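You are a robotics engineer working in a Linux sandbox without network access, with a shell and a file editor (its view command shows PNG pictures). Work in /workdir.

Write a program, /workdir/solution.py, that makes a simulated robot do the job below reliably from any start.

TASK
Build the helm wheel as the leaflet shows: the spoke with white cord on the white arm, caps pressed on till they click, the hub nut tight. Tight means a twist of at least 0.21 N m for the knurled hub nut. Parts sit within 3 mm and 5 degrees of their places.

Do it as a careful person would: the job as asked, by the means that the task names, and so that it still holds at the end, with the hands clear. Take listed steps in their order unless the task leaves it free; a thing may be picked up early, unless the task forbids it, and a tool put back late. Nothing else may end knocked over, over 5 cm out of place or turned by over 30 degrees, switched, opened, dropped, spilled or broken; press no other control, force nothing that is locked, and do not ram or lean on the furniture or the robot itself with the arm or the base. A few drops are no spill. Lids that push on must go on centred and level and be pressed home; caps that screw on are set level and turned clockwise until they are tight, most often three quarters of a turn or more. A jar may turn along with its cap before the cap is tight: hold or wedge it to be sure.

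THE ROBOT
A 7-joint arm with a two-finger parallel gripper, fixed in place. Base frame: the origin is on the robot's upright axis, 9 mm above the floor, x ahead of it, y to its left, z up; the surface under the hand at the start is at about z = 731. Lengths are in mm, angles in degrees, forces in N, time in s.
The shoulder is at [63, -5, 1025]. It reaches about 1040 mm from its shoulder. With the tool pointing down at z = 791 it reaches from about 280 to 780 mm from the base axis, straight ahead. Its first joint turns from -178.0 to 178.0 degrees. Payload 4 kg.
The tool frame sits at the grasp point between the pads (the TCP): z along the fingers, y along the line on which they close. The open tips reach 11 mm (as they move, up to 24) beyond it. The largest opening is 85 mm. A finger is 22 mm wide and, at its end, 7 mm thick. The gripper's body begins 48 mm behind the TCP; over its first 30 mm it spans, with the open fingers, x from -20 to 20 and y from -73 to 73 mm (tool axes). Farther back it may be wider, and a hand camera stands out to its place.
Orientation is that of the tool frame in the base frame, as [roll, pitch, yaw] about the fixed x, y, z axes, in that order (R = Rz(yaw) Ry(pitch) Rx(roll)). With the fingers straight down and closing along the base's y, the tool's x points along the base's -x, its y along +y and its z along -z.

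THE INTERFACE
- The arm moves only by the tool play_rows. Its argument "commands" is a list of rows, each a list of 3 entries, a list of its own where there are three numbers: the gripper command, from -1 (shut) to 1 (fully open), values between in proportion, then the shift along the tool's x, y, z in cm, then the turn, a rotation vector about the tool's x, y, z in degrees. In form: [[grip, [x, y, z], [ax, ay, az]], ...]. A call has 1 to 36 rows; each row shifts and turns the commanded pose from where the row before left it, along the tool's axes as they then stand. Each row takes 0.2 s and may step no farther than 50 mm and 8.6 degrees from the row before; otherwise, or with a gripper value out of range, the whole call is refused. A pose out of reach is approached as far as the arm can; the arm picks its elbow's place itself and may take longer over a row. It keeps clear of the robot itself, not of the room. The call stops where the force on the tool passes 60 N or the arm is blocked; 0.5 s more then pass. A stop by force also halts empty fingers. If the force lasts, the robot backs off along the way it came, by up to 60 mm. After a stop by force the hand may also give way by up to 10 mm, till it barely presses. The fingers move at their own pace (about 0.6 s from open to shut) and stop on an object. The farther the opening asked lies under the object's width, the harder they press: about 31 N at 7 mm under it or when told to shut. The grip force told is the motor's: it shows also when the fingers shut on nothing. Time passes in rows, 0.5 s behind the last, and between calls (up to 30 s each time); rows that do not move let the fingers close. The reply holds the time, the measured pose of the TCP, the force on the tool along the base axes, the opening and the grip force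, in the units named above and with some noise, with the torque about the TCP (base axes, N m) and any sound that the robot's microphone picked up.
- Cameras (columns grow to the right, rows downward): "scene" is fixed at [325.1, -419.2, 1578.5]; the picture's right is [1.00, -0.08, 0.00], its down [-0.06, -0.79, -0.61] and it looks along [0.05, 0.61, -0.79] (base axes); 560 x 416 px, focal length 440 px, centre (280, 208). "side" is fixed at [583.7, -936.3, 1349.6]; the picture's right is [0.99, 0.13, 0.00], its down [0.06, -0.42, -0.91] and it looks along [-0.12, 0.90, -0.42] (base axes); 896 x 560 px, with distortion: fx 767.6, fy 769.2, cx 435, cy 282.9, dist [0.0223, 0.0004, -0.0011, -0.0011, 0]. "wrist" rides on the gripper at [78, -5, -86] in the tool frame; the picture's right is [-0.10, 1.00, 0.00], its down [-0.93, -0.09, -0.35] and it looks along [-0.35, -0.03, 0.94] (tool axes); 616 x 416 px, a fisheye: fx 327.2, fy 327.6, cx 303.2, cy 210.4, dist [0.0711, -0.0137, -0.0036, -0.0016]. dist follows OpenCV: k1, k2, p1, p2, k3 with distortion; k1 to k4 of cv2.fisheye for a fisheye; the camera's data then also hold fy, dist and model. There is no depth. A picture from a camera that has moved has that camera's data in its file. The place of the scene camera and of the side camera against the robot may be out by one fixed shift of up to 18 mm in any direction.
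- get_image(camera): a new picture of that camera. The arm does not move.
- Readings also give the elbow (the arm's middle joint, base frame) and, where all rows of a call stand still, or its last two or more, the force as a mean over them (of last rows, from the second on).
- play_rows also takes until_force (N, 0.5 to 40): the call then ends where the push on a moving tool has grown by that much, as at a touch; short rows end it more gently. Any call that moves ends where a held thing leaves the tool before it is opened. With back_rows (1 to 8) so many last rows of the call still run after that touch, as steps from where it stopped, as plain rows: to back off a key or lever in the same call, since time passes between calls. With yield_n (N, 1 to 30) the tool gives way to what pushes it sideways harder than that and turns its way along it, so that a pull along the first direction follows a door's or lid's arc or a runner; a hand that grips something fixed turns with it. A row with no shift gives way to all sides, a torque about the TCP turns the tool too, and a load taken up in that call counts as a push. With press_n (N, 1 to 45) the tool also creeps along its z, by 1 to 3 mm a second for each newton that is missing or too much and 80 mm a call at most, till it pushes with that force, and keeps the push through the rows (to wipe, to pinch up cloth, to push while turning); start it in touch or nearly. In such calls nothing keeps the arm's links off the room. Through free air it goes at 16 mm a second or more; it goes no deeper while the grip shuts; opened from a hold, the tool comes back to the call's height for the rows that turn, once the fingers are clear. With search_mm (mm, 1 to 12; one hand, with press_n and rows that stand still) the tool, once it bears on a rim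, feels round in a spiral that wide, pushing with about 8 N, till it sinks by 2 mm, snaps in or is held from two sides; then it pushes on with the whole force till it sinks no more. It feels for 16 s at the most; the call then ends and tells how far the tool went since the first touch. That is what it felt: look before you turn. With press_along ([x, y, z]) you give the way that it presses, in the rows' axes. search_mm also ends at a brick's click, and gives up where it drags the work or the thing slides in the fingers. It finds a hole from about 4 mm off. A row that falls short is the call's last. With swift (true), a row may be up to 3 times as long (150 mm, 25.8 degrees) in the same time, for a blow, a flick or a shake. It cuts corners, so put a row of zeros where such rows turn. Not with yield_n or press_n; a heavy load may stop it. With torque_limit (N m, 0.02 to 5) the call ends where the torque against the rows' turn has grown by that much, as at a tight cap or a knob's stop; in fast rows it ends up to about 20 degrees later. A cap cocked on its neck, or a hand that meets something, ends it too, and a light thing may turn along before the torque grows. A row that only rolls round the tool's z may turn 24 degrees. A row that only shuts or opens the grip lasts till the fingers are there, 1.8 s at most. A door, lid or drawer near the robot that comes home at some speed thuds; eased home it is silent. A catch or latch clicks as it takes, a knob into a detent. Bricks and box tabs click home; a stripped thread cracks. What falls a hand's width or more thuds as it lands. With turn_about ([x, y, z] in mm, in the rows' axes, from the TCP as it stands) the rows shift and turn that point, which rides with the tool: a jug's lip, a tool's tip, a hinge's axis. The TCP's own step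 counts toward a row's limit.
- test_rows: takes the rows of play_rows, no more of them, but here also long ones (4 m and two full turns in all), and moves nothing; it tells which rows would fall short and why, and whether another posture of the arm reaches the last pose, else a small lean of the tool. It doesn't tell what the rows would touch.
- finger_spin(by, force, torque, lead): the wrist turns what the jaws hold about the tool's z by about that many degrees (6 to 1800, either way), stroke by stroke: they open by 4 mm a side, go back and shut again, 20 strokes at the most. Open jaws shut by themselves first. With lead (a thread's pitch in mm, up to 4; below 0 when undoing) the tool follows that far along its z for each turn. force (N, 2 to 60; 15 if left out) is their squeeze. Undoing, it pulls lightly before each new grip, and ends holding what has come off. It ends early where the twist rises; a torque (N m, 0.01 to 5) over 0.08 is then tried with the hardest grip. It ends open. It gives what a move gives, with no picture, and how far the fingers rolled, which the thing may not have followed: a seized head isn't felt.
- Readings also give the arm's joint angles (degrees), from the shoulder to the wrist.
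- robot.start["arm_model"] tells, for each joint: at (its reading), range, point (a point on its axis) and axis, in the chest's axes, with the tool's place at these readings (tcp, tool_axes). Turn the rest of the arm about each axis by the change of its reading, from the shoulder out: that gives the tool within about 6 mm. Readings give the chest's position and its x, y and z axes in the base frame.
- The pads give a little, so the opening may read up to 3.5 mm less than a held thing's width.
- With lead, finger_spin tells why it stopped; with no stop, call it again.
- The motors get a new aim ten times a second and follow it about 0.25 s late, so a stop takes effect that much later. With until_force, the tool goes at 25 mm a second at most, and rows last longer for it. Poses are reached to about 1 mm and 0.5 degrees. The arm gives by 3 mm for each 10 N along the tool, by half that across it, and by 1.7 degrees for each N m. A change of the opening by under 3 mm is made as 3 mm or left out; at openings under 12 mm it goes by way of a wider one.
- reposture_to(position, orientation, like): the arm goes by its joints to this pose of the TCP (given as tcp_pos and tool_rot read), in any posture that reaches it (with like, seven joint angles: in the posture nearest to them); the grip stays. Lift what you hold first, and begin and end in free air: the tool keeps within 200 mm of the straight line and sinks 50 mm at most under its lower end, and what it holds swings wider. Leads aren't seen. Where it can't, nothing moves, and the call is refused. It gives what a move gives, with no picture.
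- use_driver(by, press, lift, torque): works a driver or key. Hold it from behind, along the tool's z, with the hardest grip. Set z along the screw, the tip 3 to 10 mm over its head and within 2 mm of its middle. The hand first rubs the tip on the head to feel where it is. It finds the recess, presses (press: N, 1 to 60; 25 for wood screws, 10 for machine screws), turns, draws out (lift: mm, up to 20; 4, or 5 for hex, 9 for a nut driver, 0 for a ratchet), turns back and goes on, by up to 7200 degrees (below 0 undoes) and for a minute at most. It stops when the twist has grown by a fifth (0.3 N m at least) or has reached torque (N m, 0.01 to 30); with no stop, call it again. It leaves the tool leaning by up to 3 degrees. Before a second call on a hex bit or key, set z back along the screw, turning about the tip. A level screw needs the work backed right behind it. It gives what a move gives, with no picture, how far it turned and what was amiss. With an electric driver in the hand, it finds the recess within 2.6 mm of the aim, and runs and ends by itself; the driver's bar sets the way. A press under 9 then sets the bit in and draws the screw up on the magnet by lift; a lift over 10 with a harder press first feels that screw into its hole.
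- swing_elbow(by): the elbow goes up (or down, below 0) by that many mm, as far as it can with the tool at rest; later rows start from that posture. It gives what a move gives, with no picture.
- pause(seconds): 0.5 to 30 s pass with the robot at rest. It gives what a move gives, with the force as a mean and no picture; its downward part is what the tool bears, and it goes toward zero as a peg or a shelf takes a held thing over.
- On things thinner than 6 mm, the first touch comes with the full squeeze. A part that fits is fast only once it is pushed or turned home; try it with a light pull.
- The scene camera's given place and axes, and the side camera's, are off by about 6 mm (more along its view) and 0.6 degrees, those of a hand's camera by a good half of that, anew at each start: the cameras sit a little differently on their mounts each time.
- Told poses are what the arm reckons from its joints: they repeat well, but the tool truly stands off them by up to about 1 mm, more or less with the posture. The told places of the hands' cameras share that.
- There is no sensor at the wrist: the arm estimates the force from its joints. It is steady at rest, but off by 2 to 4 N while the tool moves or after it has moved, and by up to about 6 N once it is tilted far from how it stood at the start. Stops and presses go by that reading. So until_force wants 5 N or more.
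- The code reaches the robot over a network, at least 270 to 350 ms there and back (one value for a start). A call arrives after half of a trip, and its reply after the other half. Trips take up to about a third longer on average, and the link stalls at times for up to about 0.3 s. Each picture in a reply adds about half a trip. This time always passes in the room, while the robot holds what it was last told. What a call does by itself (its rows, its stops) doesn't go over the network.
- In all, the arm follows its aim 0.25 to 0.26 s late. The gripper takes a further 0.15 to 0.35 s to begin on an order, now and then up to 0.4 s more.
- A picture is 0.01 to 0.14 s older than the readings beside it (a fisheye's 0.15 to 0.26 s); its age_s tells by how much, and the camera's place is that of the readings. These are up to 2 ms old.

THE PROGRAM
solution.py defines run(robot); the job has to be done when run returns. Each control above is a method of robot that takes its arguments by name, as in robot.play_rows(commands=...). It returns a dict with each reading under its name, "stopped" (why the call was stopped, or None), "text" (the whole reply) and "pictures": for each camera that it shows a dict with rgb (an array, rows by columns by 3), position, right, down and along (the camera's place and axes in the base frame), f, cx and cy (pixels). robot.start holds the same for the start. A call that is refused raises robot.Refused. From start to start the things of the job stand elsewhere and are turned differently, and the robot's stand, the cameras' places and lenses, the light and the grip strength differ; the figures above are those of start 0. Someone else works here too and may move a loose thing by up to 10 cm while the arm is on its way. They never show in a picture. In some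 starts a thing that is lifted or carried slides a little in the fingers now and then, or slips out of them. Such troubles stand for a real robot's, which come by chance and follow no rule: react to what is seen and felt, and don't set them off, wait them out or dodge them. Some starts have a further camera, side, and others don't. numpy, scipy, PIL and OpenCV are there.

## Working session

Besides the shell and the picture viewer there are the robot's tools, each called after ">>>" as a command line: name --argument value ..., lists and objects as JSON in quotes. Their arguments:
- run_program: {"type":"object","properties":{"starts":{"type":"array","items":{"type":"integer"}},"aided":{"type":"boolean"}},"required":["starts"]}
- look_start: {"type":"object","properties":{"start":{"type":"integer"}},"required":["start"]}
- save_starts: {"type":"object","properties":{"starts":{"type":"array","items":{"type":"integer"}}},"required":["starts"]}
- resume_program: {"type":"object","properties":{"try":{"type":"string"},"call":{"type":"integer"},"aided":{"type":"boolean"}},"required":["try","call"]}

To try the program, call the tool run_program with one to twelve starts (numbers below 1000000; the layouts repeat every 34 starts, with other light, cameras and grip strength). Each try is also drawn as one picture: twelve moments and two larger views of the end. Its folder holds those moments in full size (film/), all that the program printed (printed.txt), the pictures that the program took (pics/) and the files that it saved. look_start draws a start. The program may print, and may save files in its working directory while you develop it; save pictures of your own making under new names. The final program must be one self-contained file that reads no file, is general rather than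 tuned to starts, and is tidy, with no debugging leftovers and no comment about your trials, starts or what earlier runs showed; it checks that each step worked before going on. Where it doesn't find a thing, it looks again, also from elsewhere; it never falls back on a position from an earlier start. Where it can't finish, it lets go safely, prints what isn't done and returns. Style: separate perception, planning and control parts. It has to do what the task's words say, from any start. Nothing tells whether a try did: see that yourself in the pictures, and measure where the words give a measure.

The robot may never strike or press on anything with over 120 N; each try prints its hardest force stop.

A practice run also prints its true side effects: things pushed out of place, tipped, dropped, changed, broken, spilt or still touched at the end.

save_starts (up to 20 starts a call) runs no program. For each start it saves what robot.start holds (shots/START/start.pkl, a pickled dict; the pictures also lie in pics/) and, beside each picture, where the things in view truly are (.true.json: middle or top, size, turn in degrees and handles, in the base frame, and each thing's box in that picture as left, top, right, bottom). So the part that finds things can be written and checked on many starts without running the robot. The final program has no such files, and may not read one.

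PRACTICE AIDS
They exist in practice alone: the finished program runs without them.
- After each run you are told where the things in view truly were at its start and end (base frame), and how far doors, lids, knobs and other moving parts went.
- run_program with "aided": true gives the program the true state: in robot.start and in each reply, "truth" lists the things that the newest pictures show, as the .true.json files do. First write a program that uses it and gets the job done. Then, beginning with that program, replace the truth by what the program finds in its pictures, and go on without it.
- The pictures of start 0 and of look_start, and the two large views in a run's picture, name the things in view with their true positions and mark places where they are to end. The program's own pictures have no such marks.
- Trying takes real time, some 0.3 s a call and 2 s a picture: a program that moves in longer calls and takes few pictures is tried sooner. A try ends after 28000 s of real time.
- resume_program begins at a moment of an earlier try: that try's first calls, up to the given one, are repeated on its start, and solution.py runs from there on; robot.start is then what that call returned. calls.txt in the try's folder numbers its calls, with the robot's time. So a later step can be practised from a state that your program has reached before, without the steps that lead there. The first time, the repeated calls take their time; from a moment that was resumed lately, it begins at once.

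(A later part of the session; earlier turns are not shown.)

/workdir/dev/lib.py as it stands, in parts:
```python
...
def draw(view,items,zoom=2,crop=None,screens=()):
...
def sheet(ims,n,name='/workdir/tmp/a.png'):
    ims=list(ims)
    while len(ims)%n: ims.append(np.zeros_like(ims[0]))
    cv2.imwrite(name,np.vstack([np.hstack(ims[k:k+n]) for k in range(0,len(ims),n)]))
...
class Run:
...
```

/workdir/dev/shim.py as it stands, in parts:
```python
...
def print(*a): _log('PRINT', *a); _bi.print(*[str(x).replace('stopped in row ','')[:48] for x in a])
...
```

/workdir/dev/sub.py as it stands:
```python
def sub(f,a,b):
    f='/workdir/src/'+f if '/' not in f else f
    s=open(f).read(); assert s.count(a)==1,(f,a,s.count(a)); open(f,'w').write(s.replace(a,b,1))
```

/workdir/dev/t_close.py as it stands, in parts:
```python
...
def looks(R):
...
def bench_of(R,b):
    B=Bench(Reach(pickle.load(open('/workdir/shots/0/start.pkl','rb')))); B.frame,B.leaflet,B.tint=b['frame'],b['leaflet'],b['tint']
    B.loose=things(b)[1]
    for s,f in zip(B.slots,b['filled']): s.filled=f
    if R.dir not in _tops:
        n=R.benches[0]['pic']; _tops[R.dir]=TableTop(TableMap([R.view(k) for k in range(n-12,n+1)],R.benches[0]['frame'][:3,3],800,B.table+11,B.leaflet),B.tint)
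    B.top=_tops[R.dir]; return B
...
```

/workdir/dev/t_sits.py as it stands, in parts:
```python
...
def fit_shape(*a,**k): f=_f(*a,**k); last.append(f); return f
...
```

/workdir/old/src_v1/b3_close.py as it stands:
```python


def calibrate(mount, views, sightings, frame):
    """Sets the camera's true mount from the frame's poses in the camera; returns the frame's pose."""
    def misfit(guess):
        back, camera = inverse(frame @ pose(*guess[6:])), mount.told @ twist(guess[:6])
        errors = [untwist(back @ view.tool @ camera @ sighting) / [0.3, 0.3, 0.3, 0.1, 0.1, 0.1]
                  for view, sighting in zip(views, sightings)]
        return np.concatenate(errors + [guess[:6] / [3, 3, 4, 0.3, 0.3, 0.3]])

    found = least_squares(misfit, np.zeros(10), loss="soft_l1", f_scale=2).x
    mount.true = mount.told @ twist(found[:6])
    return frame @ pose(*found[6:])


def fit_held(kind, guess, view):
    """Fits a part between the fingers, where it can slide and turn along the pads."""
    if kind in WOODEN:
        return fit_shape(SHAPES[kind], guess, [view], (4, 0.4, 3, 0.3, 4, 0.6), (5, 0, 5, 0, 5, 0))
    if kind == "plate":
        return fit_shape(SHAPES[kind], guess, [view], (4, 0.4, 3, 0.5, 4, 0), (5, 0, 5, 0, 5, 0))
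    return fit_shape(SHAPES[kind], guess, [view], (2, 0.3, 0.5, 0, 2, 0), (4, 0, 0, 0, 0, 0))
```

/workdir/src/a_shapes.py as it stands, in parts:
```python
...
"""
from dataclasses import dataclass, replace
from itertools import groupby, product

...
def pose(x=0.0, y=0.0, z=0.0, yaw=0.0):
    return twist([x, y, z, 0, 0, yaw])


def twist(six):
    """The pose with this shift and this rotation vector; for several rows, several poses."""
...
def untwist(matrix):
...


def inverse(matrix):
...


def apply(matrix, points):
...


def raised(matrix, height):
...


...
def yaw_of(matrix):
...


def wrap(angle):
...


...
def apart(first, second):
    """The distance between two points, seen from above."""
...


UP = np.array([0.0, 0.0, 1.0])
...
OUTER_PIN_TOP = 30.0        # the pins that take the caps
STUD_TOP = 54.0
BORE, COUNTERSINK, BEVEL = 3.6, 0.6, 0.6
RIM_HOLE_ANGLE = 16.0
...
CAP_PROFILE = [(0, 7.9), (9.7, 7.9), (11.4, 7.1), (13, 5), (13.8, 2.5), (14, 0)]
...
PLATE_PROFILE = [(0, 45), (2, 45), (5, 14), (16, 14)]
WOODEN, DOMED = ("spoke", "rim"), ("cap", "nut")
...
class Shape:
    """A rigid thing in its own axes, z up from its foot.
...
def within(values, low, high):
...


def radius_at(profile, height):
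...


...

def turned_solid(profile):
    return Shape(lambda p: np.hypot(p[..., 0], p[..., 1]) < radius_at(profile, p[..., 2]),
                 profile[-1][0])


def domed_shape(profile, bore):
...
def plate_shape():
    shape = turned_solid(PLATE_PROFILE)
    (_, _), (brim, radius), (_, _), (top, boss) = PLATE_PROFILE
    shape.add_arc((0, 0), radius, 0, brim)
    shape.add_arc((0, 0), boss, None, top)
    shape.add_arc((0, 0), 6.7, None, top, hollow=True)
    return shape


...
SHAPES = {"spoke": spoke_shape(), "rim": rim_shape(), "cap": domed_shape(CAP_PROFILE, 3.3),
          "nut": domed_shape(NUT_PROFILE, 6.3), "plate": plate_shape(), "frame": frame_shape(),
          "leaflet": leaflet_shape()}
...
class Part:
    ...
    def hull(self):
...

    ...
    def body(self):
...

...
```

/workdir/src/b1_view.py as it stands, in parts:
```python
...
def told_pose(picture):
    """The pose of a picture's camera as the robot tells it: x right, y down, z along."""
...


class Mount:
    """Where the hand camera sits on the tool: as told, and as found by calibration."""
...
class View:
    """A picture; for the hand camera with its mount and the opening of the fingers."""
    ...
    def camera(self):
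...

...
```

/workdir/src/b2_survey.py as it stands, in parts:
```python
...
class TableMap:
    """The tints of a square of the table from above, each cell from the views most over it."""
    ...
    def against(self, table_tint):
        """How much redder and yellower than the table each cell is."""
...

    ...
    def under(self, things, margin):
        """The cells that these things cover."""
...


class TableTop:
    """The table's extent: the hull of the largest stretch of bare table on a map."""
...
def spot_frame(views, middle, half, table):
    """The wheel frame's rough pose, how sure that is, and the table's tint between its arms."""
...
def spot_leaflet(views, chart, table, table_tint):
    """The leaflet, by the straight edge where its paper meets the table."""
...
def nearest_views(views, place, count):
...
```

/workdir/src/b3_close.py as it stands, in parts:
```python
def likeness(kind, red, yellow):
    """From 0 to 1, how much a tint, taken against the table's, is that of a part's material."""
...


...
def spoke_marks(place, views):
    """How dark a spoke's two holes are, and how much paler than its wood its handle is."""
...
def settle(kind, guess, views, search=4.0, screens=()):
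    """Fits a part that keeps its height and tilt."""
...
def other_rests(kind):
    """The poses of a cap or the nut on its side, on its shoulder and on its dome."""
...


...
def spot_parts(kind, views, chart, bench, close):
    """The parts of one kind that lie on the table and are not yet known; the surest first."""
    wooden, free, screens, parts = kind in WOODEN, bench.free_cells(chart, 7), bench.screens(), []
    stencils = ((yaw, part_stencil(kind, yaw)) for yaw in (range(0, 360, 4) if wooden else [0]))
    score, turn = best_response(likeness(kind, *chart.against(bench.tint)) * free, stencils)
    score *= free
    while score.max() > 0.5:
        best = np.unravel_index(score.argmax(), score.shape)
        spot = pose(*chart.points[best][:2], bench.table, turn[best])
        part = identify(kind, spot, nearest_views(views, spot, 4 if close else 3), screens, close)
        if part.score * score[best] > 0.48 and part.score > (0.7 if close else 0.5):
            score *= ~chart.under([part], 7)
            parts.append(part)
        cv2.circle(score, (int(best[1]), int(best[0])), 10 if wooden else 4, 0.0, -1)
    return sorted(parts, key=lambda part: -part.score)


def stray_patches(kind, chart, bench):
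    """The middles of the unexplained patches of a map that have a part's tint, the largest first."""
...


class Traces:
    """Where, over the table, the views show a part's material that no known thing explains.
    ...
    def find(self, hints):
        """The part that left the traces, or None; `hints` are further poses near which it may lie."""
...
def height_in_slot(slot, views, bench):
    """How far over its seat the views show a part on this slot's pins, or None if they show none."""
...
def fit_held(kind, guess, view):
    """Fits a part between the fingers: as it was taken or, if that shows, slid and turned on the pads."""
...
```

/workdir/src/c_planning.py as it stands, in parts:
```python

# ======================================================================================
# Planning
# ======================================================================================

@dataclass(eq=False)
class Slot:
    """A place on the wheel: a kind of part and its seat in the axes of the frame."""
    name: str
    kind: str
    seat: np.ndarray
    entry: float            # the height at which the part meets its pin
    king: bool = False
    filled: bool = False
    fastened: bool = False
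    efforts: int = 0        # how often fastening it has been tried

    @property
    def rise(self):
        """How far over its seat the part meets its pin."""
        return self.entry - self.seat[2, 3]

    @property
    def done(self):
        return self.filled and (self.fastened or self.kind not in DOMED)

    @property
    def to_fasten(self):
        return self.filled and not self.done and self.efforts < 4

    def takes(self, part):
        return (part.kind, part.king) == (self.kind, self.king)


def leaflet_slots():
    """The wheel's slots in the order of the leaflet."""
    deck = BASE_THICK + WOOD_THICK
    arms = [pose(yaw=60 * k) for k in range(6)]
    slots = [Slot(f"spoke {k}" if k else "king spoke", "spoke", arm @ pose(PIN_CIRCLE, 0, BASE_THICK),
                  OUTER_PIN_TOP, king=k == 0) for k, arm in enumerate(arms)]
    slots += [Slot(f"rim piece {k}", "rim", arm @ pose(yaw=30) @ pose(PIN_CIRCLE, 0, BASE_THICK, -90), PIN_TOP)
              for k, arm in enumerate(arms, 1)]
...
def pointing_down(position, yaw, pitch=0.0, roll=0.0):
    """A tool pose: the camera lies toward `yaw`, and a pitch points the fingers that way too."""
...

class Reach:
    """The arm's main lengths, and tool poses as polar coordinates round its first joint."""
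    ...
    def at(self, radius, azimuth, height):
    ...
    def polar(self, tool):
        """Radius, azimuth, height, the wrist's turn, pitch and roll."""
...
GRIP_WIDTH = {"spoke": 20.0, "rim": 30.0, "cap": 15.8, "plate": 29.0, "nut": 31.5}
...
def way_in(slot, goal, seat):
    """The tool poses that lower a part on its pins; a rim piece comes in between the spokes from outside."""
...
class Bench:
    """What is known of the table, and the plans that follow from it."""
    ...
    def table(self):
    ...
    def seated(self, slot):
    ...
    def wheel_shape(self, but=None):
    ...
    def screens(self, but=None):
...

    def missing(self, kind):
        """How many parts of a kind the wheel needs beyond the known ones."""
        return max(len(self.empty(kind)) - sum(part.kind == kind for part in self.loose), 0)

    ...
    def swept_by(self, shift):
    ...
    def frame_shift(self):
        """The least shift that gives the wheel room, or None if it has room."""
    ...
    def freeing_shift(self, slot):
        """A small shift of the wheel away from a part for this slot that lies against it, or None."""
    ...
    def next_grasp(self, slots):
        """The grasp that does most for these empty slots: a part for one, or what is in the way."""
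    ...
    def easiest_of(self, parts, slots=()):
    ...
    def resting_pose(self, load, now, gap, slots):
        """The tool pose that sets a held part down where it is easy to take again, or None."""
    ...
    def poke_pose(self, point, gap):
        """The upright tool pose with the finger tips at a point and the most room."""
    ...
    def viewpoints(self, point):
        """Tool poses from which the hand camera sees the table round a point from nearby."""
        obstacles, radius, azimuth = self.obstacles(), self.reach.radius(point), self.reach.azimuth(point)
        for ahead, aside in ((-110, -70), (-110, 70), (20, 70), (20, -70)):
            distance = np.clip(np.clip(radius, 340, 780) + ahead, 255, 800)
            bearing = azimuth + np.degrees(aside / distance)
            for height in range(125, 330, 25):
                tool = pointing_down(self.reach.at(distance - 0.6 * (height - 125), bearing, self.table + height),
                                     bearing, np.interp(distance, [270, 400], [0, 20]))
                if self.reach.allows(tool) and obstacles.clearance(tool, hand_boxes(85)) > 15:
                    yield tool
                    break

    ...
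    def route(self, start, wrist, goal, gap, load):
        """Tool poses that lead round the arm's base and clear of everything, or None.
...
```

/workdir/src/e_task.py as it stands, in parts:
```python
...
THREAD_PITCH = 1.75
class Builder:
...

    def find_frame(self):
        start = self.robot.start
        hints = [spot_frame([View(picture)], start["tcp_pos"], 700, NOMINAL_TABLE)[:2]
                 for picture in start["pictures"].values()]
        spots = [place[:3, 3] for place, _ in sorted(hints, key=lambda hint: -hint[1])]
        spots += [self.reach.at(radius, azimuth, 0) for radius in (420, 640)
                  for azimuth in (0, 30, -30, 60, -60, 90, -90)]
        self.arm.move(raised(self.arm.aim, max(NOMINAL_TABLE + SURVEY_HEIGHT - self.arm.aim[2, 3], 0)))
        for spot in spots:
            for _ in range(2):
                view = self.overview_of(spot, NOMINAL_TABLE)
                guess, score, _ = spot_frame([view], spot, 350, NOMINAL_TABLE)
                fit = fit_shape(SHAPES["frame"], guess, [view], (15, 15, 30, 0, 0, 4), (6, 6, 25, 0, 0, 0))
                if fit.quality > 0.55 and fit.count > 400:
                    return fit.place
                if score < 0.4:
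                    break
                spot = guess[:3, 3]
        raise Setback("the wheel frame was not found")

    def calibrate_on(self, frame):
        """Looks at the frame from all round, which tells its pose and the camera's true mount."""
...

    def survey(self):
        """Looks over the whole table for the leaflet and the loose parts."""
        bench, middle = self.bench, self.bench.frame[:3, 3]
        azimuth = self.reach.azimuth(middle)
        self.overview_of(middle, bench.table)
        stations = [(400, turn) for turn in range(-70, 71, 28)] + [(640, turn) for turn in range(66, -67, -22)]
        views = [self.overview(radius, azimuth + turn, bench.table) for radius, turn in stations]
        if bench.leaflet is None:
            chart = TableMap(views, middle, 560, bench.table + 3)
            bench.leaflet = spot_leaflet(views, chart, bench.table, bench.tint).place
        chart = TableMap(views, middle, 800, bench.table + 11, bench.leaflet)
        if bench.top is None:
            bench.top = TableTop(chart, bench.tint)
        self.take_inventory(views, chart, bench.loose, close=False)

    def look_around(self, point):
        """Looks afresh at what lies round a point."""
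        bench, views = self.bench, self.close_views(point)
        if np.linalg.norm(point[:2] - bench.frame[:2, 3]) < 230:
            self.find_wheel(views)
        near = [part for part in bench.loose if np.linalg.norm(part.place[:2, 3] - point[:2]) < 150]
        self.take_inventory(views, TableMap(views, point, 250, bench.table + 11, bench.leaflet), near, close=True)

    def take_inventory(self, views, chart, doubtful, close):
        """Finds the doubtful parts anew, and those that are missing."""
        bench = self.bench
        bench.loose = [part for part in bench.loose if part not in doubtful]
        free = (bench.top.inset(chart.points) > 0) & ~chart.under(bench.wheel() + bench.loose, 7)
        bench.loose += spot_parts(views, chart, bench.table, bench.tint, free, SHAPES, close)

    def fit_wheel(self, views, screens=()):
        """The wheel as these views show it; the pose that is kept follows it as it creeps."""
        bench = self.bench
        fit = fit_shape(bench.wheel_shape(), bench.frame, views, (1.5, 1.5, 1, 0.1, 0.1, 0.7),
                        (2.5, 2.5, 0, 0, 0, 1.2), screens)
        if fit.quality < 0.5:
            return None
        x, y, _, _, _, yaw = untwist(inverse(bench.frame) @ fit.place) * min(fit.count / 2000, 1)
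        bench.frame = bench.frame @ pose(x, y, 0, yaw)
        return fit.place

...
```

```bash
cd /workdir && python3 - <<'E'
exec(open('/workdir/dev/sub.py').read())
sub('a_shapes.py','''def turned_solid(profile):
    return Shape(lambda p: np.hypot(p[..., 0], p[..., 1]) < radius_at(profile, p[..., 2]),''','''def turned_solid(profile, bore=-1.0):
    return Shape(lambda p: within(np.hypot(p[..., 0], p[..., 1]), bore, radius_at(profile, p[..., 2])),''')
sub('a_shapes.py','turned_solid(PLATE_PROFILE)','turned_solid(PLATE_PROFILE, bore=7.5)')
sub('a_shapes.py','''STUD_TOP = 54.0
''','''STUD_TOP, STUD_WIDTH, THREAD_PITCH = 54.0, 12.0, 1.75
''')
f='c_planning.py'
sub(f,'''            distance = np.clip(np.clip(radius, 340, 780) + ahead, 255, 800)''','''            distance = np.clip(np.clip(radius, 310, 780) + ahead + np.interp(radius, (350, 560), (25, 0)), 235, 800)''')
sub(f,'np.interp(distance, [270, 400], [0, 20])','np.interp(distance, (250, 450), (0, 20))')
sub(f,'''        return self.filled and not self.done and self.efforts < 4
''','''        return self.filled and not self.done and self.efforts < (4 if self.kind == "cap" else 8)
''')
E
cat > src/d_control.py <<'E'


# ======================================================================================
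# Control
# ======================================================================================

class Setback(Exception):
    """A step went wrong in a way that another attempt may mend."""


class Arm:
    """Moves the tool to poses in the base frame and takes pictures with the hand camera."""

    def __init__(self, robot):
        self.robot, self.reading = robot, robot.start
        self.aim, self.opening = self.tool, self.gap    # as commanded
        self.mount, self.clicks = None, 0

    @property
    def tool(self):
        out = pose(*self.reading["tcp_pos"])
        out[:3, :3] = Rotation.from_euler("xyz", self.reading["tool_rot"], degrees=True).as_matrix()
        return out

    @property
    def gap(self):
        return self.reading["finger_gap"]

    @property
    def joints(self):
        return self.reading["joint angles"]

    def call(self, name, **arguments):
        try:
            self.reading = getattr(self.robot, name)(**arguments)
        except self.robot.Refused as refusal:
            self.aim = self.tool
            raise Setback(f"{name} was refused: {refusal}") from None
        self.clicks += any(sound in self.reading["text"] for sound in ("snap", "click"))
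        return self.reading

    def play(self, poses, **options):
        """Goes through the poses, one a row; returns why it was stopped, or None."""
        grip = float(np.clip(self.opening / 42.5 - 1, -1, 1))
        for first in range(0, len(poses), 36):
            rows = []
            for goal in poses[first:first + 36]:
                step = untwist(inverse(self.aim) @ goal).round(1)
                self.aim = self.aim @ twist(step)
                rows.append([grip, (step[:3] / 10).tolist(), step[3:].tolist()])
            stopped = self.call("play_rows", commands=rows, **options)["stopped"]
            if stopped:
                self.aim = self.tool
                return stopped
        return None

    def line(self, goal, step, start=None):
        start = self.aim if start is None else start
        whole = untwist(inverse(start) @ goal)
        count = int(max(np.linalg.norm(whole[:3]) / step, np.linalg.norm(whole[3:]) / 6)) + 1
        return list(start @ twist(np.outer(np.arange(1, count + 1) / count, whole)))

    def follow(self, poses):
        """A move through free air."""
        stopped = self.play(poses)
        miss = untwist(inverse(self.aim) @ self.tool)
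        if stopped or np.linalg.norm(miss[:3]) > 8 or np.linalg.norm(miss[3:]) > 3:
            self.take_stock()
            raise Setback(stopped or "the arm fell short")

    def move(self, goal, step=15.0):
        self.follow(self.line(goal, step))

    def feel_along(self, poses, force):
        """Goes gently through the poses; tells whether it touched something on the way."""
        starts = [self.aim] + poses
        stopped = self.play(poses, until_force=force)
        if stopped and "measured" not in stopped:
            here = self.tool[:3, 3]
            way = [place for start, goal in zip(starts, poses) for place in self.line(goal, 0.3, start)]
            self.aim = min(way, key=lambda place: np.linalg.norm(place[:3, 3] - here))
        return bool(stopped)

    def feel_to(self, goal, force=8.0, step=5.0):
        return self.feel_along(self.line(goal, step), force)

    def feel_for_hole(self):
        """Feels round in a spiral till the held part sinks, then eases off; returns where it got to."""
        push, give = 10.0, 0.47
        self.play([self.aim] * 3, press_n=push, search_mm=4, press_along=(-self.aim[2, :3]).tolist())
        found = self.tool
        self.aim = raised(found, -push * give)
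        self.move(found)
        return found

    def spin(self, angle, torque):
        """Screws on what lies between the fingers; tells whether the twist rose to this torque."""
        stopped = self.call("finger_spin", by=angle, force=15, torque=torque, lead=THREAD_PITCH)["stopped"]
        self.take_stock()
        self.opening = self.gap
        return bool(stopped) and "torque asked for" in stopped

    def raise_elbow(self):
        if abs(self.joints[2]) > 35:
            self.call("swing_elbow", by=300)

    def reposture(self, goal, azimuth):
        """Goes by the joints to a pose in free air, elbow up and wrist unwound."""
        orientation = Rotation.from_matrix(goal[:3, :3]).as_euler("xyz", degrees=True)
        self.call("reposture_to", position=goal[:3, 3].tolist(), orientation=orientation.tolist(),
                  like=[azimuth, 25, 0, 75, 0, 80, 0])
        self.take_stock()

    def grip(self, opening):
        self.opening = opening
        self.play([self.aim])

    def rest(self):
        self.call("pause", seconds=0.5)

    def take_stock(self):
        self.rest()
        self.aim = self.tool

    def look(self):
        """A picture at rest in free air, which also keeps the reckoned aim from drifting."""
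        self.rest()
        drift = untwist(inverse(self.aim) @ self.tool)
        play = np.array([0.9, 0.9, 0.9, 0.35, 0.35, 0.35])
        self.aim = self.aim @ twist(drift - 0.8 * drift * (abs(drift) < play))
        picture = self.robot.get_image(camera="wrist")["pictures"]["wrist"]
        if self.mount is None:
            self.mount = Mount(inverse(self.tool) @ told_pose(picture))
        return View(picture, self.mount, self.gap)
E
python3 - <<'E'
s=open('/workdir/src/e_task.py').read()
keep=s[s.index('    def find_frame(self):'):s.index('    def survey(self):')]
open('/workdir/src/e_task.py','w').write('''

# ======================================================================================
# The job
# ======================================================================================

NOMINAL_TABLE = 735.0
SURVEY_HEIGHT = 320.0
KINDS = ("plate", "rim", "spoke", "nut", "cap")     # the larger ones first
TIGHT, FIRM = 0.26, 0.42    # N m: the twist that counts as tight, and the one tried after it
HIGHEST_SEATED = {"cap": 3.5, "nut": 12.8, "spoke": 4.0, "rim": 4.0, "plate": 4.0}


class Builder:
    def __init__(self, robot):
        self.robot, self.arm, self.reach = robot, Arm(robot), Reach(robot.start)
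        self.bench = Bench(self.reach)
        self.load = None        # the part in the fingers, with its pose in the tool's axes
        self.doubts = []        # points round which things have to be looked at again
        self.wheel_lost = False

    # ---- getting about ---------------------------------------------------------------

    def travel(self, goal, opening=None):
        arm = self.arm
        if opening is not None and not self.load:
            arm.opening = opening
        tools = self.bench.route(arm.aim, arm.joints[6], goal, max(arm.gap, arm.opening), self.load)
        if tools is None:
            raise Setback("no free way leads there")
        arm.follow(tools)
        arm.raise_elbow()
        self.check_load()

    def overview(self, radius, azimuth, table):
        """A picture from high over the table."""
        pitch = np.interp(radius, [400, 640], [15, 22])
        self.travel(pointing_down(self.reach.at(radius, azimuth, table + SURVEY_HEIGHT), azimuth, pitch), 85)
        return self.arm.look()

    def overview_of(self, point, table):
        radius = np.clip(self.reach.radius(point) - 50, 350, 640)
        return self.overview(radius, self.reach.azimuth(point), table)

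    def close_views(self, point):
        views = []
        for tool in self.bench.viewpoints(point):
            self.travel(tool, 85)
            views.append(self.arm.look())
        return views if len(views) > 1 else views + [self.overview_of(point, self.bench.table)]

    # ---- finding things --------------------------------------------------------------

'''+keep+'''    def survey(self):
        """Looks over the whole table for the leaflet and the parts that are missing."""
        bench, middle = self.bench, self.bench.frame[:3, 3]
        azimuth = self.reach.azimuth(middle)
        self.overview_of(middle, bench.table)
        stations = [(400, turn) for turn in range(-70, 71, 28)] + [(640, turn) for turn in range(66, -67, -22)]
        views = [self.overview(radius, azimuth + turn, bench.table) for radius, turn in stations]
        if bench.leaflet is None:
            chart = TableMap(views, middle, 560, bench.table + 3)
            bench.leaflet = spot_leaflet(views, chart, bench.table, bench.tint).place
        chart = TableMap(views, middle, 800, bench.table + 11, bench.leaflet)
        if bench.top is None:
            bench.top = TableTop(chart, bench.tint)
        self.take_inventory(views, chart, close=False)
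        return [patch for kind in KINDS if bench.missing(kind) for patch in stray_patches(kind, chart, bench)[:3]]

    def search(self, kind):
        """Looks for the parts of a kind afresh: over the whole table, then from nearby."""
        bench = self.bench
        bench.loose = [part for part in bench.loose if part.kind != kind]
        points = self.survey() + [part.place[:3, 3] for part in bench.loose if part.kind == kind]
        points += [bench.frame[:3, 3]] * bool(bench.missing(kind))
        for point in points:
            if all(apart(point, other) > 70 for other in self.doubts):
                self.doubts.append(point)

    def look_around(self, point):
        """Looks afresh at what lies round a point."""
        bench, views = self.bench, self.close_views(point)
        if apart(point, bench.frame[:3, 3]) < 230:
            self.find_wheel(views)
        bench.loose = [part for part in bench.loose if apart(part.place[:3, 3], point) > 130]
        self.take_inventory(views, TableMap(views, point, 250, bench.table + 11, bench.leaflet), close=True)
        for kind in KINDS:
            if bench.missing(kind):
                self.find_fallen(kind, views, point)

    def take_inventory(self, views, chart, close):
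        """Finds the missing parts that lie on the table."""
        for kind in KINDS:
            if self.bench.missing(kind):
                self.bench.loose += spot_parts(kind, views, chart, self.bench, close)[:self.bench.missing(kind)]

    def find_fallen(self, kind, views, point):
        """Finds a part that has fallen on its pins or on top of something."""
        bench = self.bench
        slots = [slot for slot in bench.open_slots() if slot.kind == kind
                 and apart(bench.seated(slot).place[:3, 3], point) < 160]
        for slot in slots:
            height = height_in_slot(slot, views, bench)
            if height is not None and -7 < height - HIGHEST_SEATED[kind] < 3 * (kind in DOMED):
                slot.filled = True
                return
        part = Traces(kind, views, point, bench).find(
            [raised(bench.seated(slot).place, share * slot.rise) for slot in slots for share in (0.4, 0.9)
             if kind not in DOMED and apart(bench.seated(slot).place[:3, 3], point) < 70])
        if part:
            bench.loose.append(part)

    def fit_wheel(self, views, screens=()):
        """The wheel as these views show it; the pose that is kept follows it as it creeps."""
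        bench = self.bench
        fit = fit_shape(bench.wheel_shape(), bench.frame, views, (1.5, 1.5, 0.5, 0.07, 0.07, 0.7),
                        (2.5, 2.5, 0, 0, 0, 1.2), screens)
        self.wheel_lost = fit.quality < 0.5
        if self.wheel_lost:
            raise Setback("the wheel has moved")
        x, y, _, _, _, yaw = untwist(inverse(bench.frame) @ fit.place) * min(fit.count / 2000, 1)
        bench.frame = bench.frame @ pose(x, y, 0, yaw)
        return fit.place

    def find_wheel(self, views):
        """Finds the wheel again after it may have been moved."""
        bench, shape = self.bench, self.bench.wheel_shape()

        def fit_from(guess):
            return fit_shape(shape, guess, views, (9, 9, 0, 0, 0, 4), (12, 12, 0, 0, 0, 5))

        fit = fit_from(bench.frame)
        if fit.quality < 0.55:
            x, y, _ = spot_frame(views, bench.frame[:3, 3], 300, bench.table)[0][:3, 3]
            fits = [fit_from(pose(x, y, bench.table, yaw_of(bench.frame) + turn)) for turn in range(-60, 61, 8)]
            fit = max(fits, key=lambda f: f.quality - abs(wrap(yaw_of(f.place) - yaw_of(bench.frame))) / 3000)
        if fit.quality > 0.5:
            bench.frame, self.wheel_lost = fit.place, False

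    def height_of(self, slot):
        """Takes a picture and tells how far over its seat a slot's part is, or None."""
        view = self.arm.look()
        self.fit_wheel([view])
        return height_in_slot(slot, [view], self.bench)

    # ---- handling --------------------------------------------------------------------

    def check_load(self):
        if self.load and self.arm.gap < 12:
            kind, self.load = self.load.kind, None
            raise Setback(f"the {kind} slipped out")

    def pick(self, grasp):
        arm, bench, part = self.arm, self.bench, grasp.part
        self.travel(grasp.tool @ pose(z=-45), grasp.opening)
        fit = settle(part.kind, part.place, [arm.look()], screens=bench.screens())
        if fit.quality < max(0.5, part.score - 0.3):
            raise Setback(f"the {part.kind} does not lie as it did")
        tool, part.place = fit.place @ inverse(part.place) @ grasp.tool, fit.place
        arm.move(tool @ pose(z=-28))
        bench.shunned.append(tool)
        if arm.feel_to(tool) and (inverse(tool) @ arm.tool)[2, 3] < -2:
            raise Setback("the fingers met something")
        arm.grip(0)
        if abs(arm.gap - grasp.width) > 3:
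            self.let_go()
            raise Setback(f"the fingers missed the {part.kind}")
        bench.shunned.pop()
        bench.loose.remove(part)
        x, _, z = (inverse(arm.tool) @ tool)[:3, 3]
        self.load = replace(part, place=pose(x, 0, z) @ grasp.held)
        arm.move(raised(arm.aim, 30))

    def let_go(self):
        """Opens the fingers, the lower one staying where it is, and draws them back."""
        arm, slope = self.arm, self.arm.aim[2, 1]
        arm.opening, self.load = min(arm.gap + 7, 85), None
        arm.play([arm.aim, arm.aim @ pose(y=3.5 * np.sign(slope) * (abs(slope) > 0.5))])
        arm.grip(arm.opening)
        arm.move(arm.aim @ pose(z=-15), step=4)
        arm.move(raised(arm.aim @ pose(z=-10), 25))

    def set_down(self):
        arm, bench, load = self.arm, self.bench, self.load
        tool = bench.resting_pose(load, arm.aim, arm.gap, bench.open_slots())
        if tool is None:
            raise Setback("there is no room on the table")
        self.travel(raised(tool, 30))
        arm.feel_to(raised(tool, -1), step=3)
        self.doubts.append((tool @ load.place)[:3, 3])
        self.let_go()

    def seat(self, slot, seat):
        """Puts the held part on its pins."""
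        arm, bench, clicks = self.arm, self.bench, self.arm.clicks
        self.travel(raised(bench.frame @ seat @ inverse(self.load.place), slot.rise + 10))
        if not any(self.lower_into(slot, seat, feel_round) for feel_round in (False, True, True)):
            raise Setback(f"the {slot.name} does not go on")
        slot.filled, slot.efforts = True, 0
        slot.fastened = slot.kind == "cap" and arm.clicks > clicks
        if slot.kind == "nut":
            self.load = None
            arm.spin(600, TIGHT)
        self.let_go()
        if slot.kind != "nut" and not self.shows_seated(slot, self.height_of(slot)):
            slot.filled = False
            raise Setback(f"the {slot.name} is not seen in its place")

    @staticmethod
    def shows_seated(slot, height):
        return height is not None and height < HIGHEST_SEATED[slot.kind] + 3 * (slot.kind in DOMED)

    def lower_into(self, slot, seat, feel_round):
        """Lines the held part up by a picture and lowers it; if it doesn't go on, lifts it again."""
        arm, load, view = self.arm, self.load, self.arm.look()
        self.check_load()
        held = fit_held(load.kind, view.tool @ load.place, view).place
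        load.place = inverse(view.tool) @ held
        frame = self.fit_wheel([view], [(SHAPES[load.kind], held)])
        goal = raised(frame, self.bench.table - frame[2, 3]) @ seat @ inverse(load.place)
        first, *way = way_in(slot, goal, frame @ seat)
        arm.move(first)
        arm.feel_along(way, force=10)
        self.check_load()
        height = (arm.tool - goal)[2, 3]
        if feel_round and height > HIGHEST_SEATED[slot.kind]:
            height = (arm.feel_for_hole() - goal)[2, 3]
            self.check_load()
        if height > HIGHEST_SEATED[slot.kind]:
            arm.move(raised(arm.aim, (goal - arm.aim)[2, 3] + slot.rise + 10))
        return height <= HIGHEST_SEATED[slot.kind]

    def press_cap(self, slot):
        """Presses a cap home with the shut finger tips, more briskly each time."""
        arm, clicks = self.arm, self.arm.clicks
        tool = self.bench.poke_pose(apply(self.bench.seated(slot).place, SHAPES["cap"].top * UP), 0)
        self.travel(raised(tool, 25), 0)
        arm.grip(0)
        arm.move(raised(tool, 6))
        arm.feel_to(raised(tool, -32), force=40, step=min(1.5 + 1.75 * slot.efforts, 5))
        arm.move(raised(tool, 30))
        slot.efforts += 1
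        slot.fastened = arm.clicks > clicks
        if not slot.fastened:
            arm.grip(40)
            slot.filled = self.shows_seated(slot, self.height_of(slot))
        if not slot.filled:
            raise Setback(f"the {slot.name} has come off")

    def tighten_nut(self, slot):
        """Takes the nut by its knurl and screws it on; once it is tight, gives it a firmer twist."""
        arm, bench, width = self.arm, self.bench, GRIP_WIDTH["nut"]
        self.travel(raised(bench.poke_pose(bench.seated(slot).place[:3, 3], width), 50), width + 12)
        height = self.height_of(slot)
        tips = apply(bench.seated(slot).place, (5 if height is None else max(height, 1)) * UP)
        tool = bench.poke_pose(tips, width)
        arm.move(raised(tool, 30))
        arm.feel_to(tool)
        arm.grip(0)
        slot.efforts += 1
        if abs(arm.gap - width) > 2:
            slot.filled = False
            self.let_go()
            raise Setback("the nut is not on the stud")
        if arm.spin(1800, TIGHT) and (height is None or height < 4):
            arm.spin(300, FIRM)
            slot.fastened = True
        self.let_go()

    def shift_wheel(self, shift):
        """Slides the wheel over the table by its stud."""
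        arm, bench = self.arm, self.bench
        tool = bench.poke_pose(apply(bench.frame, (30 if bench.empty("plate") else 42) * UP), STUD_WIDTH)
        self.travel(raised(tool, 45), 30)
        self.fit_wheel([arm.look()])
        if arm.feel_to(tool) and (arm.tool - tool)[2, 3] > 3:
            raise Setback("the fingers met something")
        arm.grip(0)
        blocked = arm.feel_to(pose(*shift) @ tool, force=25, step=3)
        bench.frame = pose(*(arm.tool - tool)[:2, 3]) @ bench.frame
        self.let_go()
        if blocked:
            raise Setback("the wheel does not slide")
        self.doubts.append(bench.frame[:3, 3])

    def back_off(self):
        """After a setback: notes where it happened and gets the hand into free air, in a good posture."""
        arm = self.arm
        arm.rest()
        if self.load and arm.gap < 12:
            self.load = None
        if arm.tool[2, 3] < NOMINAL_TABLE + 140:
            self.doubts = [point for point in self.doubts if apart(point, arm.tool[:3, 3]) > 50]
            self.doubts.append(apply(arm.tool, 25 * UP))
            arm.move(raised(arm.aim @ pose(z=-10), 20))
        _, azimuth, height, turn, _, _ = self.reach.polar(arm.tool)
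        if arm.joints[5] < 0 or abs(arm.joints[4]) > 120 or abs(arm.joints[2]) > 70:
            safe = pointing_down(self.reach.at(450, azimuth, NOMINAL_TABLE + SURVEY_HEIGHT + 30), azimuth)
            arm.play(arm.line(raised(arm.aim, safe[2, 3] - height), 15))
            arm.reposture(safe, azimuth)

    # ---- the steps -------------------------------------------------------------------

    def advance(self):
        """Does the next thing that the wheel needs; tells whether it could."""
        bench = self.bench
        unfastened = [slot for slot in bench.slots if slot.to_fasten]
        if bench.frame is None:
            self.calibrate_on(self.find_frame())
        elif bench.top is None:
            self.doubts = self.survey()
        elif self.wheel_lost:
            self.find_wheel(self.close_views(bench.frame[:3, 3]))
            self.wheel_lost = False
        elif self.load:
            self.set_down()
        elif self.doubts:
            self.look_around(self.doubts.pop(0))
        elif unfastened:
            (self.press_cap if unfastened[0].kind == "cap" else self.tighten_nut)(unfastened[0])
        else:
            return self.fetch(bench.open_slots())
        return True

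    def fetch(self, slots):
        """Brings a part to one of these slots, or clears the way for that; tells whether it could."""
        bench, shift = self.bench, self.bench.frame_shift()
        if shift is None:
            grasp = bench.next_grasp(slots)
            shift = None if grasp else bench.freeing_shift(slots[0])
        else:
            grasp = bench.easiest_of(bench.swept_by(shift))
        if grasp:
            self.pick(grasp)
            if grasp.slot:
                self.seat(grasp.slot, grasp.seat)
        elif shift is not None:
            self.shift_wheel(shift)
        return bool(grasp) or shift is not None

    def inspect(self):
        """Looks the wheel over and draws the hand back; returns the slots that do not show their part home."""
        bench = self.bench
        views = self.close_views(bench.frame[:3, 3]) + [self.overview_of(bench.frame[:3, 3], bench.table)]
        self.find_wheel(views)
        heights = {slot: height_in_slot(slot, views, bench) for slot in bench.slots}
        return [slot for slot, height in heights.items() if height is None or height > 3]

    def build(self):
        """Works through the leaflet till all is done or nothing has helped for a long while."""
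        bench, idle, searches, best = self.bench, 0, 0, 0
        while (bench.open_slots() or any(slot.to_fasten for slot in bench.slots)) and idle < 60 and searches < 4:
            try:
                if not self.advance():
                    searches += 1
                    self.search(bench.open_slots()[0].kind)
            except Setback as setback:
                print(f"setback: {setback}")
                with suppress(Setback):
                    self.back_off()
            filled, idle = sum(slot.filled for slot in bench.slots), idle + 1
            if filled > best:
                best, idle, searches = filled, 0, 0

    def finish(self):
        """Empties the hand, checks the wheel and says what is left undone."""
        undone = [slot for slot in self.bench.slots if not slot.done]
        with suppress(Setback):
            if self.load:
                self.set_down()
        with suppress(Setback):
            if self.load:
                self.arm.feel_to(raised(self.arm.aim, self.bench.table - self.arm.aim[2, 3]))
                self.let_go()
            if self.bench.top is not None:
                undone += [slot for slot in self.inspect() if slot.done]
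        print("not done: " + ", ".join(slot.name for slot in undone) if undone else "the wheel is built")


def run(robot):
    builder = Builder(robot)
    builder.build()
    builder.finish()
''')
exec(open('/workdir/dev/sub.py').read())
sub('a_shapes.py','from dataclasses','from contextlib import suppress\nfrom dataclasses')
sub('a_shapes.py','import groupby, product','import product')
sub('c_planning.py','''    def missing(self, kind):''','''    def open_slots(self):
        """The empty slots of the first step of the leaflet that has any."""
        empty = [slot for slot in self.slots if not slot.filled]
        return [slot for slot in empty if empty[0].takes(slot)]

    def missing(self, kind):''')
E
cat > dev/t_inv.py <<'E'
__name__='x'; exec(open('/workdir/dev/t_close.py').read())
# survey + close inventories + pre-pick fits with the present models
class Fake(Builder):
    def __init__(s,b): s.bench=b
S={}
for d in sys.argv[1:]:
    R=Run(d); b=R.benches[0]; B=bench_of(R,b); old=B.loose; B.loose=[]; n=b['pic']; V=[R.view(k) for k in range(n-12,n+1)]; t0=time.time()
    chart=TableMap(V,B.frame[:3,3],800,B.table+11,B.leaflet); Fake(B).take_inventory(V,chart,False)
    print(d,'%.0fs'%(time.time()-t0),{k:B.missing(k) for k in KINDS if B.missing(k)},' '.join('%s %.2f'%(k,min([p.score for p in B.loose if p.kind==k]+[9])) for k in KINDS),'marks',np.sort([spoke_marks(p.place,nearest_views(V,p.place,3)) for p in B.loose if p.kind=='spoke'],0)[[0,-2,-1],[0,1,1]],'strays',[len(stray_patches(k,chart,B)) for k in('rim','cap')],flush=True)
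    for p,pics,b in looks(R):
        B=bench_of(R,b); V=[R.view(n) for n in pics]; near=[x for x in B.loose if apart(x.place[:3,3],p)<=130]; B.loose=[x for x in B.loose if x not in near]; k=len(B.loose)
        if not near: continue
        Fake(B).take_inventory(V,TableMap(V,p,250,B.table+11,B.leaflet),True); D=lambda L:' '.join(sorted('%s%s'%(x.kind[0],'!%.0f'%x.tilt*x.tipped) for x in L))
        if D(near)!=D(B.loose[k:]): print('   ',pics[0],D(near),'->',D(B.loose[k:]))
        for x in B.loose[k:]: S.setdefault(('close',x.kind),[]).append(x.score)
    for r in R.fits:
        if r['leeway'] is None and len(r['pics'])==1 and r['screens'] and r['q']>.5: S.setdefault(('pick',r['shape']),[]).append(settle(r['shape'],r['guess'],[R.view(r['pics'][0])]).quality)
for k in sorted(S): print(k,len(S[k]),np.percentile(S[k],[0,10,50,100]))
E
export OMP_NUM_THREADS=1; (timeout 570 python3 dev/t_inv.py 010_start{0,1,4,9} > tmp/o1 2>&1 &  timeout 570 python3 dev/t_inv.py 010_start{3,14,21,22} > tmp/o2 2>&1; wait); cat tmp/o1 tmp/o2
```

```text
010_start0 15s {} plate 0.98 rim 0.77 spoke 0.86 nut 0.89 cap 0.90 marks [0.78 0.13 0.74] strays [0, 0]
010_start1 13s {} plate 0.98 rim 0.90 spoke 0.84 nut 0.93 cap 0.92 marks [0.68 0.06 0.69] strays [0, 0]
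    114 c!90 -> 
    119 c -> 
    124 c -> 
    128 c -> 
    134 c!90 -> 
    139 c!90 -> 
    144 c!180 -> 
    149 c!90 -> 
    155 c -> 
010_start4 13s {} plate 0.97 rim 0.92 spoke 0.85 nut 0.90 cap 0.86 marks [0.68 0.08 0.75] strays [7, 10]
010_start9 16s {} plate 0.94 rim 0.87 spoke 0.85 nut 0.92 cap 0.87 marks [0.67 0.22 0.72] strays [0, 0]
('close', 'cap') 5 [0.91 0.91 0.93 0.94]
('close', 'nut') 2 [0.78 0.79 0.85 0.91]
('close', 'rim') 4 [0.9  0.91 0.93 0.94]
('close', 'spoke') 7 [0.83 0.84 0.89 0.9 ]
('pick', 'cap') 32 [0.65 0.81 0.93 1.  ]
('pick', 'nut') 4 [0.65 0.67 0.78 0.88]
('pick', 'plate') 3 [0.79 0.79 0.8  0.83]
('pick', 'rim') 27 [0.86 0.9  0.94 0.99]
('pick', 'spoke') 30 [0.78 0.89 0.95 0.99]
010_start3 16s {} plate 0.95 rim 0.91 spoke 0.88 nut 0.83 cap 0.75 marks [0.57 0.08 0.74] strays [0, 0]
010_start14 11s {} plate 0.94 rim 0.93 spoke 0.88 nut 0.96 cap 0.90 marks [0.7  0.07 0.83] strays [0, 0]
010_start21 15s {} plate 0.98 rim 0.83 spoke 0.87 nut 0.84 cap 0.88 marks [0.59 0.01 0.61] strays [0, 0]
010_start22 12s {} plate 0.97 rim 0.90 spoke 0.92 nut 0.89 cap 0.96 marks [0.61 0.06 0.83] strays [0, 0]
('close', 'cap') 19 [0.71 0.77 0.81 0.93]
('close', 'nut') 10 [0.72 0.74 0.82 0.91]
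('close', 'rim') 4 [0.89 0.89 0.91 0.94]
('close', 'spoke') 2 [0.87 0.88 0.89 0.91]
('pick', 'cap') 28 [0.59 0.77 0.89 1.  ]
('pick', 'nut') 4 [0.68 0.7  0.8  0.89]
('pick', 'plate') 3 [0.76 0.78 0.83 0.87]
('pick', 'rim') 26 [0.87 0.89 0.94 0.99]
('pick', 'spoke') 25 [0.77 0.84 0.94 1.  ]
```

```bash
cd /workdir && python3 - <<'E'
exec(open('/workdir/dev/sub.py').read())
sub('b3_close.py','part.score > (0.7 if close else 0.5)','part.score > (0.7 if wooden else 0.6)')
E
cat > tmp/t.py <<'E'
__name__='x'; exec(open('/workdir/dev/t_close.py').read())
R=Run('010_start1')
for p,pics,b in looks(R):
    if pics[0]<114: continue
    B=bench_of(R,b); V=[R.view(n) for n in pics]; B.loose=[x for x in B.loose if x.kind!='cap']
    P=spot_parts('cap',V,TableMap(V,p,250,B.table+11,B.leaflet),B,True); x=P[0]
    tr=[t for n in pics for t in R.truth.get(n,[]) if t['name']=='pin cap' and apart(np.array(t['centre']),x.place[:3,3])<20]
    spot=pose(*x.body.mean(0)[:2],B.table); v=[R.view(pics[-1]+1)]
    Q=lambda V:(lambda q:np.array([q[0],max(q[1:13]),max(q[13:25]),q[25]]))([settle('cap',spot@r,V,3).quality for r in [pose()]+other_rests('cap')])
    print(pics[0],len(P),'tilt %.0f q %.2f'%(x.tilt,x.score),'true',tr and tr[0].get('tilt'),Q(V),Q(v),'%.2f'%settle('cap',x.place,v).quality)
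R=Run('010_start4'); b=R.benches[0]; B=bench_of(R,b); n=b['pic']; V=[R.view(k) for k in range(n-12,n+1)]
chart=TableMap(V,B.frame[:3,3],800,B.table+11,B.leaflet)
im=np.dstack([(B.top.depth>0)*90,likeness('cap',*chart.against(B.tint))*255,likeness('rim',*chart.against(B.tint))*255]).astype(np.uint8); im[chart.under([Part('leaflet',B.leaflet)],2)]=255
cv2.imwrite('tmp/a.png',im[100:-100,100:-100])
E
python3 tmp/t.py
```

```text
114 1 tilt 90 q 0.94 true 90 [0.59 0.94 0.69 0.57] [0.87 0.95 0.75 0.73] 0.95
119 1 tilt 0 q 0.96 true 0 [0.96 0.7  0.63 0.53] [0.99 0.91 0.72 0.67] 0.99
124 1 tilt 0 q 0.93 true 0 [0.93 0.68 0.59 0.57] [1.   0.91 0.75 0.76] 0.99
128 1 tilt 0 q 0.89 true 0 [0.89 0.66 0.6  0.5 ] [0.81 0.87 0.69 0.61] 0.81
134 1 tilt 127 q 0.79 true 127 [0.6  0.73 0.79 0.47] [0.83 0.81 0.81 0.78] 0.74
139 1 tilt 127 q 0.78 true 127 [0.58 0.71 0.79 0.54] [0.8  0.86 0.86 0.81] 0.87
144 1 tilt 180 q 0.82 true [] [0.52 0.73 0.65 0.82] [0.85 0.87 0.84 0.78] 0.78
149 1 tilt 90 q 0.78 true 127 [0.59 0.78 0.74 0.57] [0.73 0.86 0.84 0.64] 0.65Traceback (most recent call last):
  File "/workdir/tmp/t.py", line 8, in <module>
    spot=pose(*x.body.mean(0)[:2],B.table); v=[R.view(pics[-1]+1)]
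                                               ~~~~~~^^^^^^^^^^^^
  File "<string>", line 45, in view
IndexError: list index out of range
```

View /workdir/tmp/a.png

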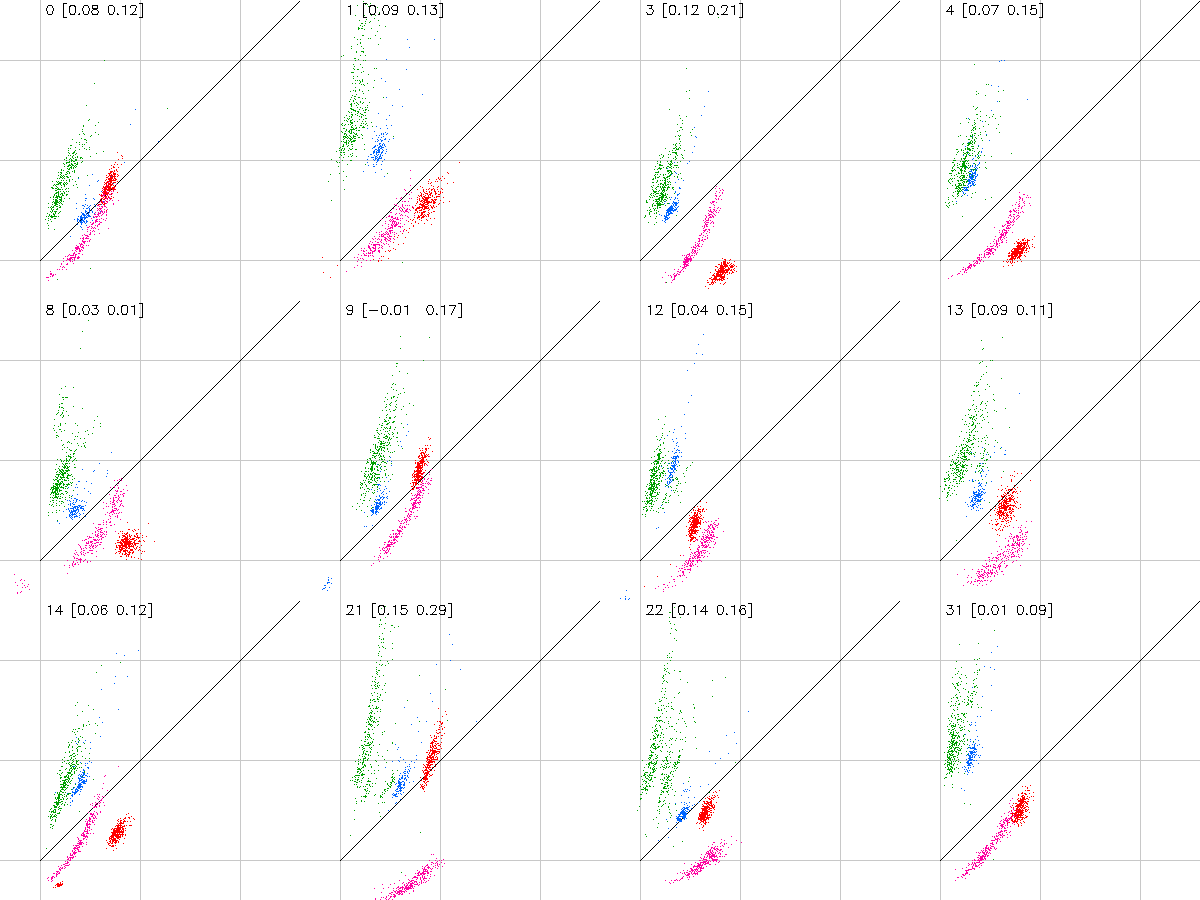

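```bash
cd /workdir && cat > tmp/t.py <<'E'
__name__='x'; exec(open('/workdir/dev/t_close.py').read())
R=Run('010_start1'); ims=[]
for p,pics,b in looks(R):
    if pics[0] not in (134,139,144,149): continue
    B=bench_of(R,b); V=[R.view(n) for n in pics]; B.loose=[x for x in B.loose if x.kind!='cap']
    x=spot_parts('cap',V,TableMap(V,p,250,B.table+11,B.leaflet),B,True)[0]; spot=pose(*x.body.mean(0)[:2],B.table)
    f=max([settle('cap',spot@r,V,3) for r in other_rests('cap')[12:]],key=lambda f:f.quality); o=[]
    for bore in (2.9,3.3,3.7,4.1,4.5):
        g=fit_shape(domed_shape(CAP_PROFILE,bore),f.place,V,(3,3,3,10,10,0)); o.append('%.1f: %.2f dz %.1f t%.0f'%(bore,g.quality,Part('cap',g.place).hull[:,2].min()-B.table,Part('cap',g.place).tilt))
    print(pics[0],'%.2f'%f.quality,*o,sep=' | ')
    ims+=[draw(v,[(SHAPES['cap'],f.place)],4,(150,150)) for v in V]
R=Run('010_start4'); b=R.benches[0]; B=bench_of(R,b); n=b['pic']; V=[R.view(k) for k in range(n-12,n+1)]
chart=TableMap(V,B.frame[:3,3],800,B.table+11,B.leaflet)
im=np.dstack([(B.top.depth>0)*90,likeness('cap',*chart.against(B.tint))*255,likeness('rim',*chart.against(B.tint))*255]).astype(np.uint8); im[chart.under([Part('leaflet',B.leaflet)],2)]=255
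sheet([np.vstack([np.hstack(ims[k:k+4]) for k in range(0,16,4)]),im[100:-100,100:-100]],2)
E
python3 tmp/t.py
```

```text
134 | 0.79 | 2.9: 0.88 dz -1.8 t128 | 3.3: 0.90 dz -1.8 t128 | 3.7: 0.88 dz -1.7 t127 | 4.1: 0.86 dz -1.6 t127 | 4.5: 0.84 dz -1.5 t127
139 | 0.79 | 2.9: 0.86 dz -1.8 t126 | 3.3: 0.88 dz -1.8 t127 | 3.7: 0.89 dz -1.8 t126 | 4.1: 0.88 dz -1.8 t126 | 4.5: 0.85 dz -1.8 t126
144 | 0.82 | 2.9: 0.80 dz 0.1 t176 | 3.3: 0.82 dz -0.0 t176 | 3.7: 0.82 dz 0.3 t177 | 4.1: 0.84 dz 0.6 t177 | 4.5: 0.82 dz 0.6 t177
149 | 0.74 | 2.9: 0.83 dz -1.3 t129 | 3.3: 0.83 dz -1.3 t128 | 3.7: 0.81 dz -1.4 t128 | 4.1: 0.81 dz -1.4 t127 | 4.5: 0.81 dz -1.4 t126
```

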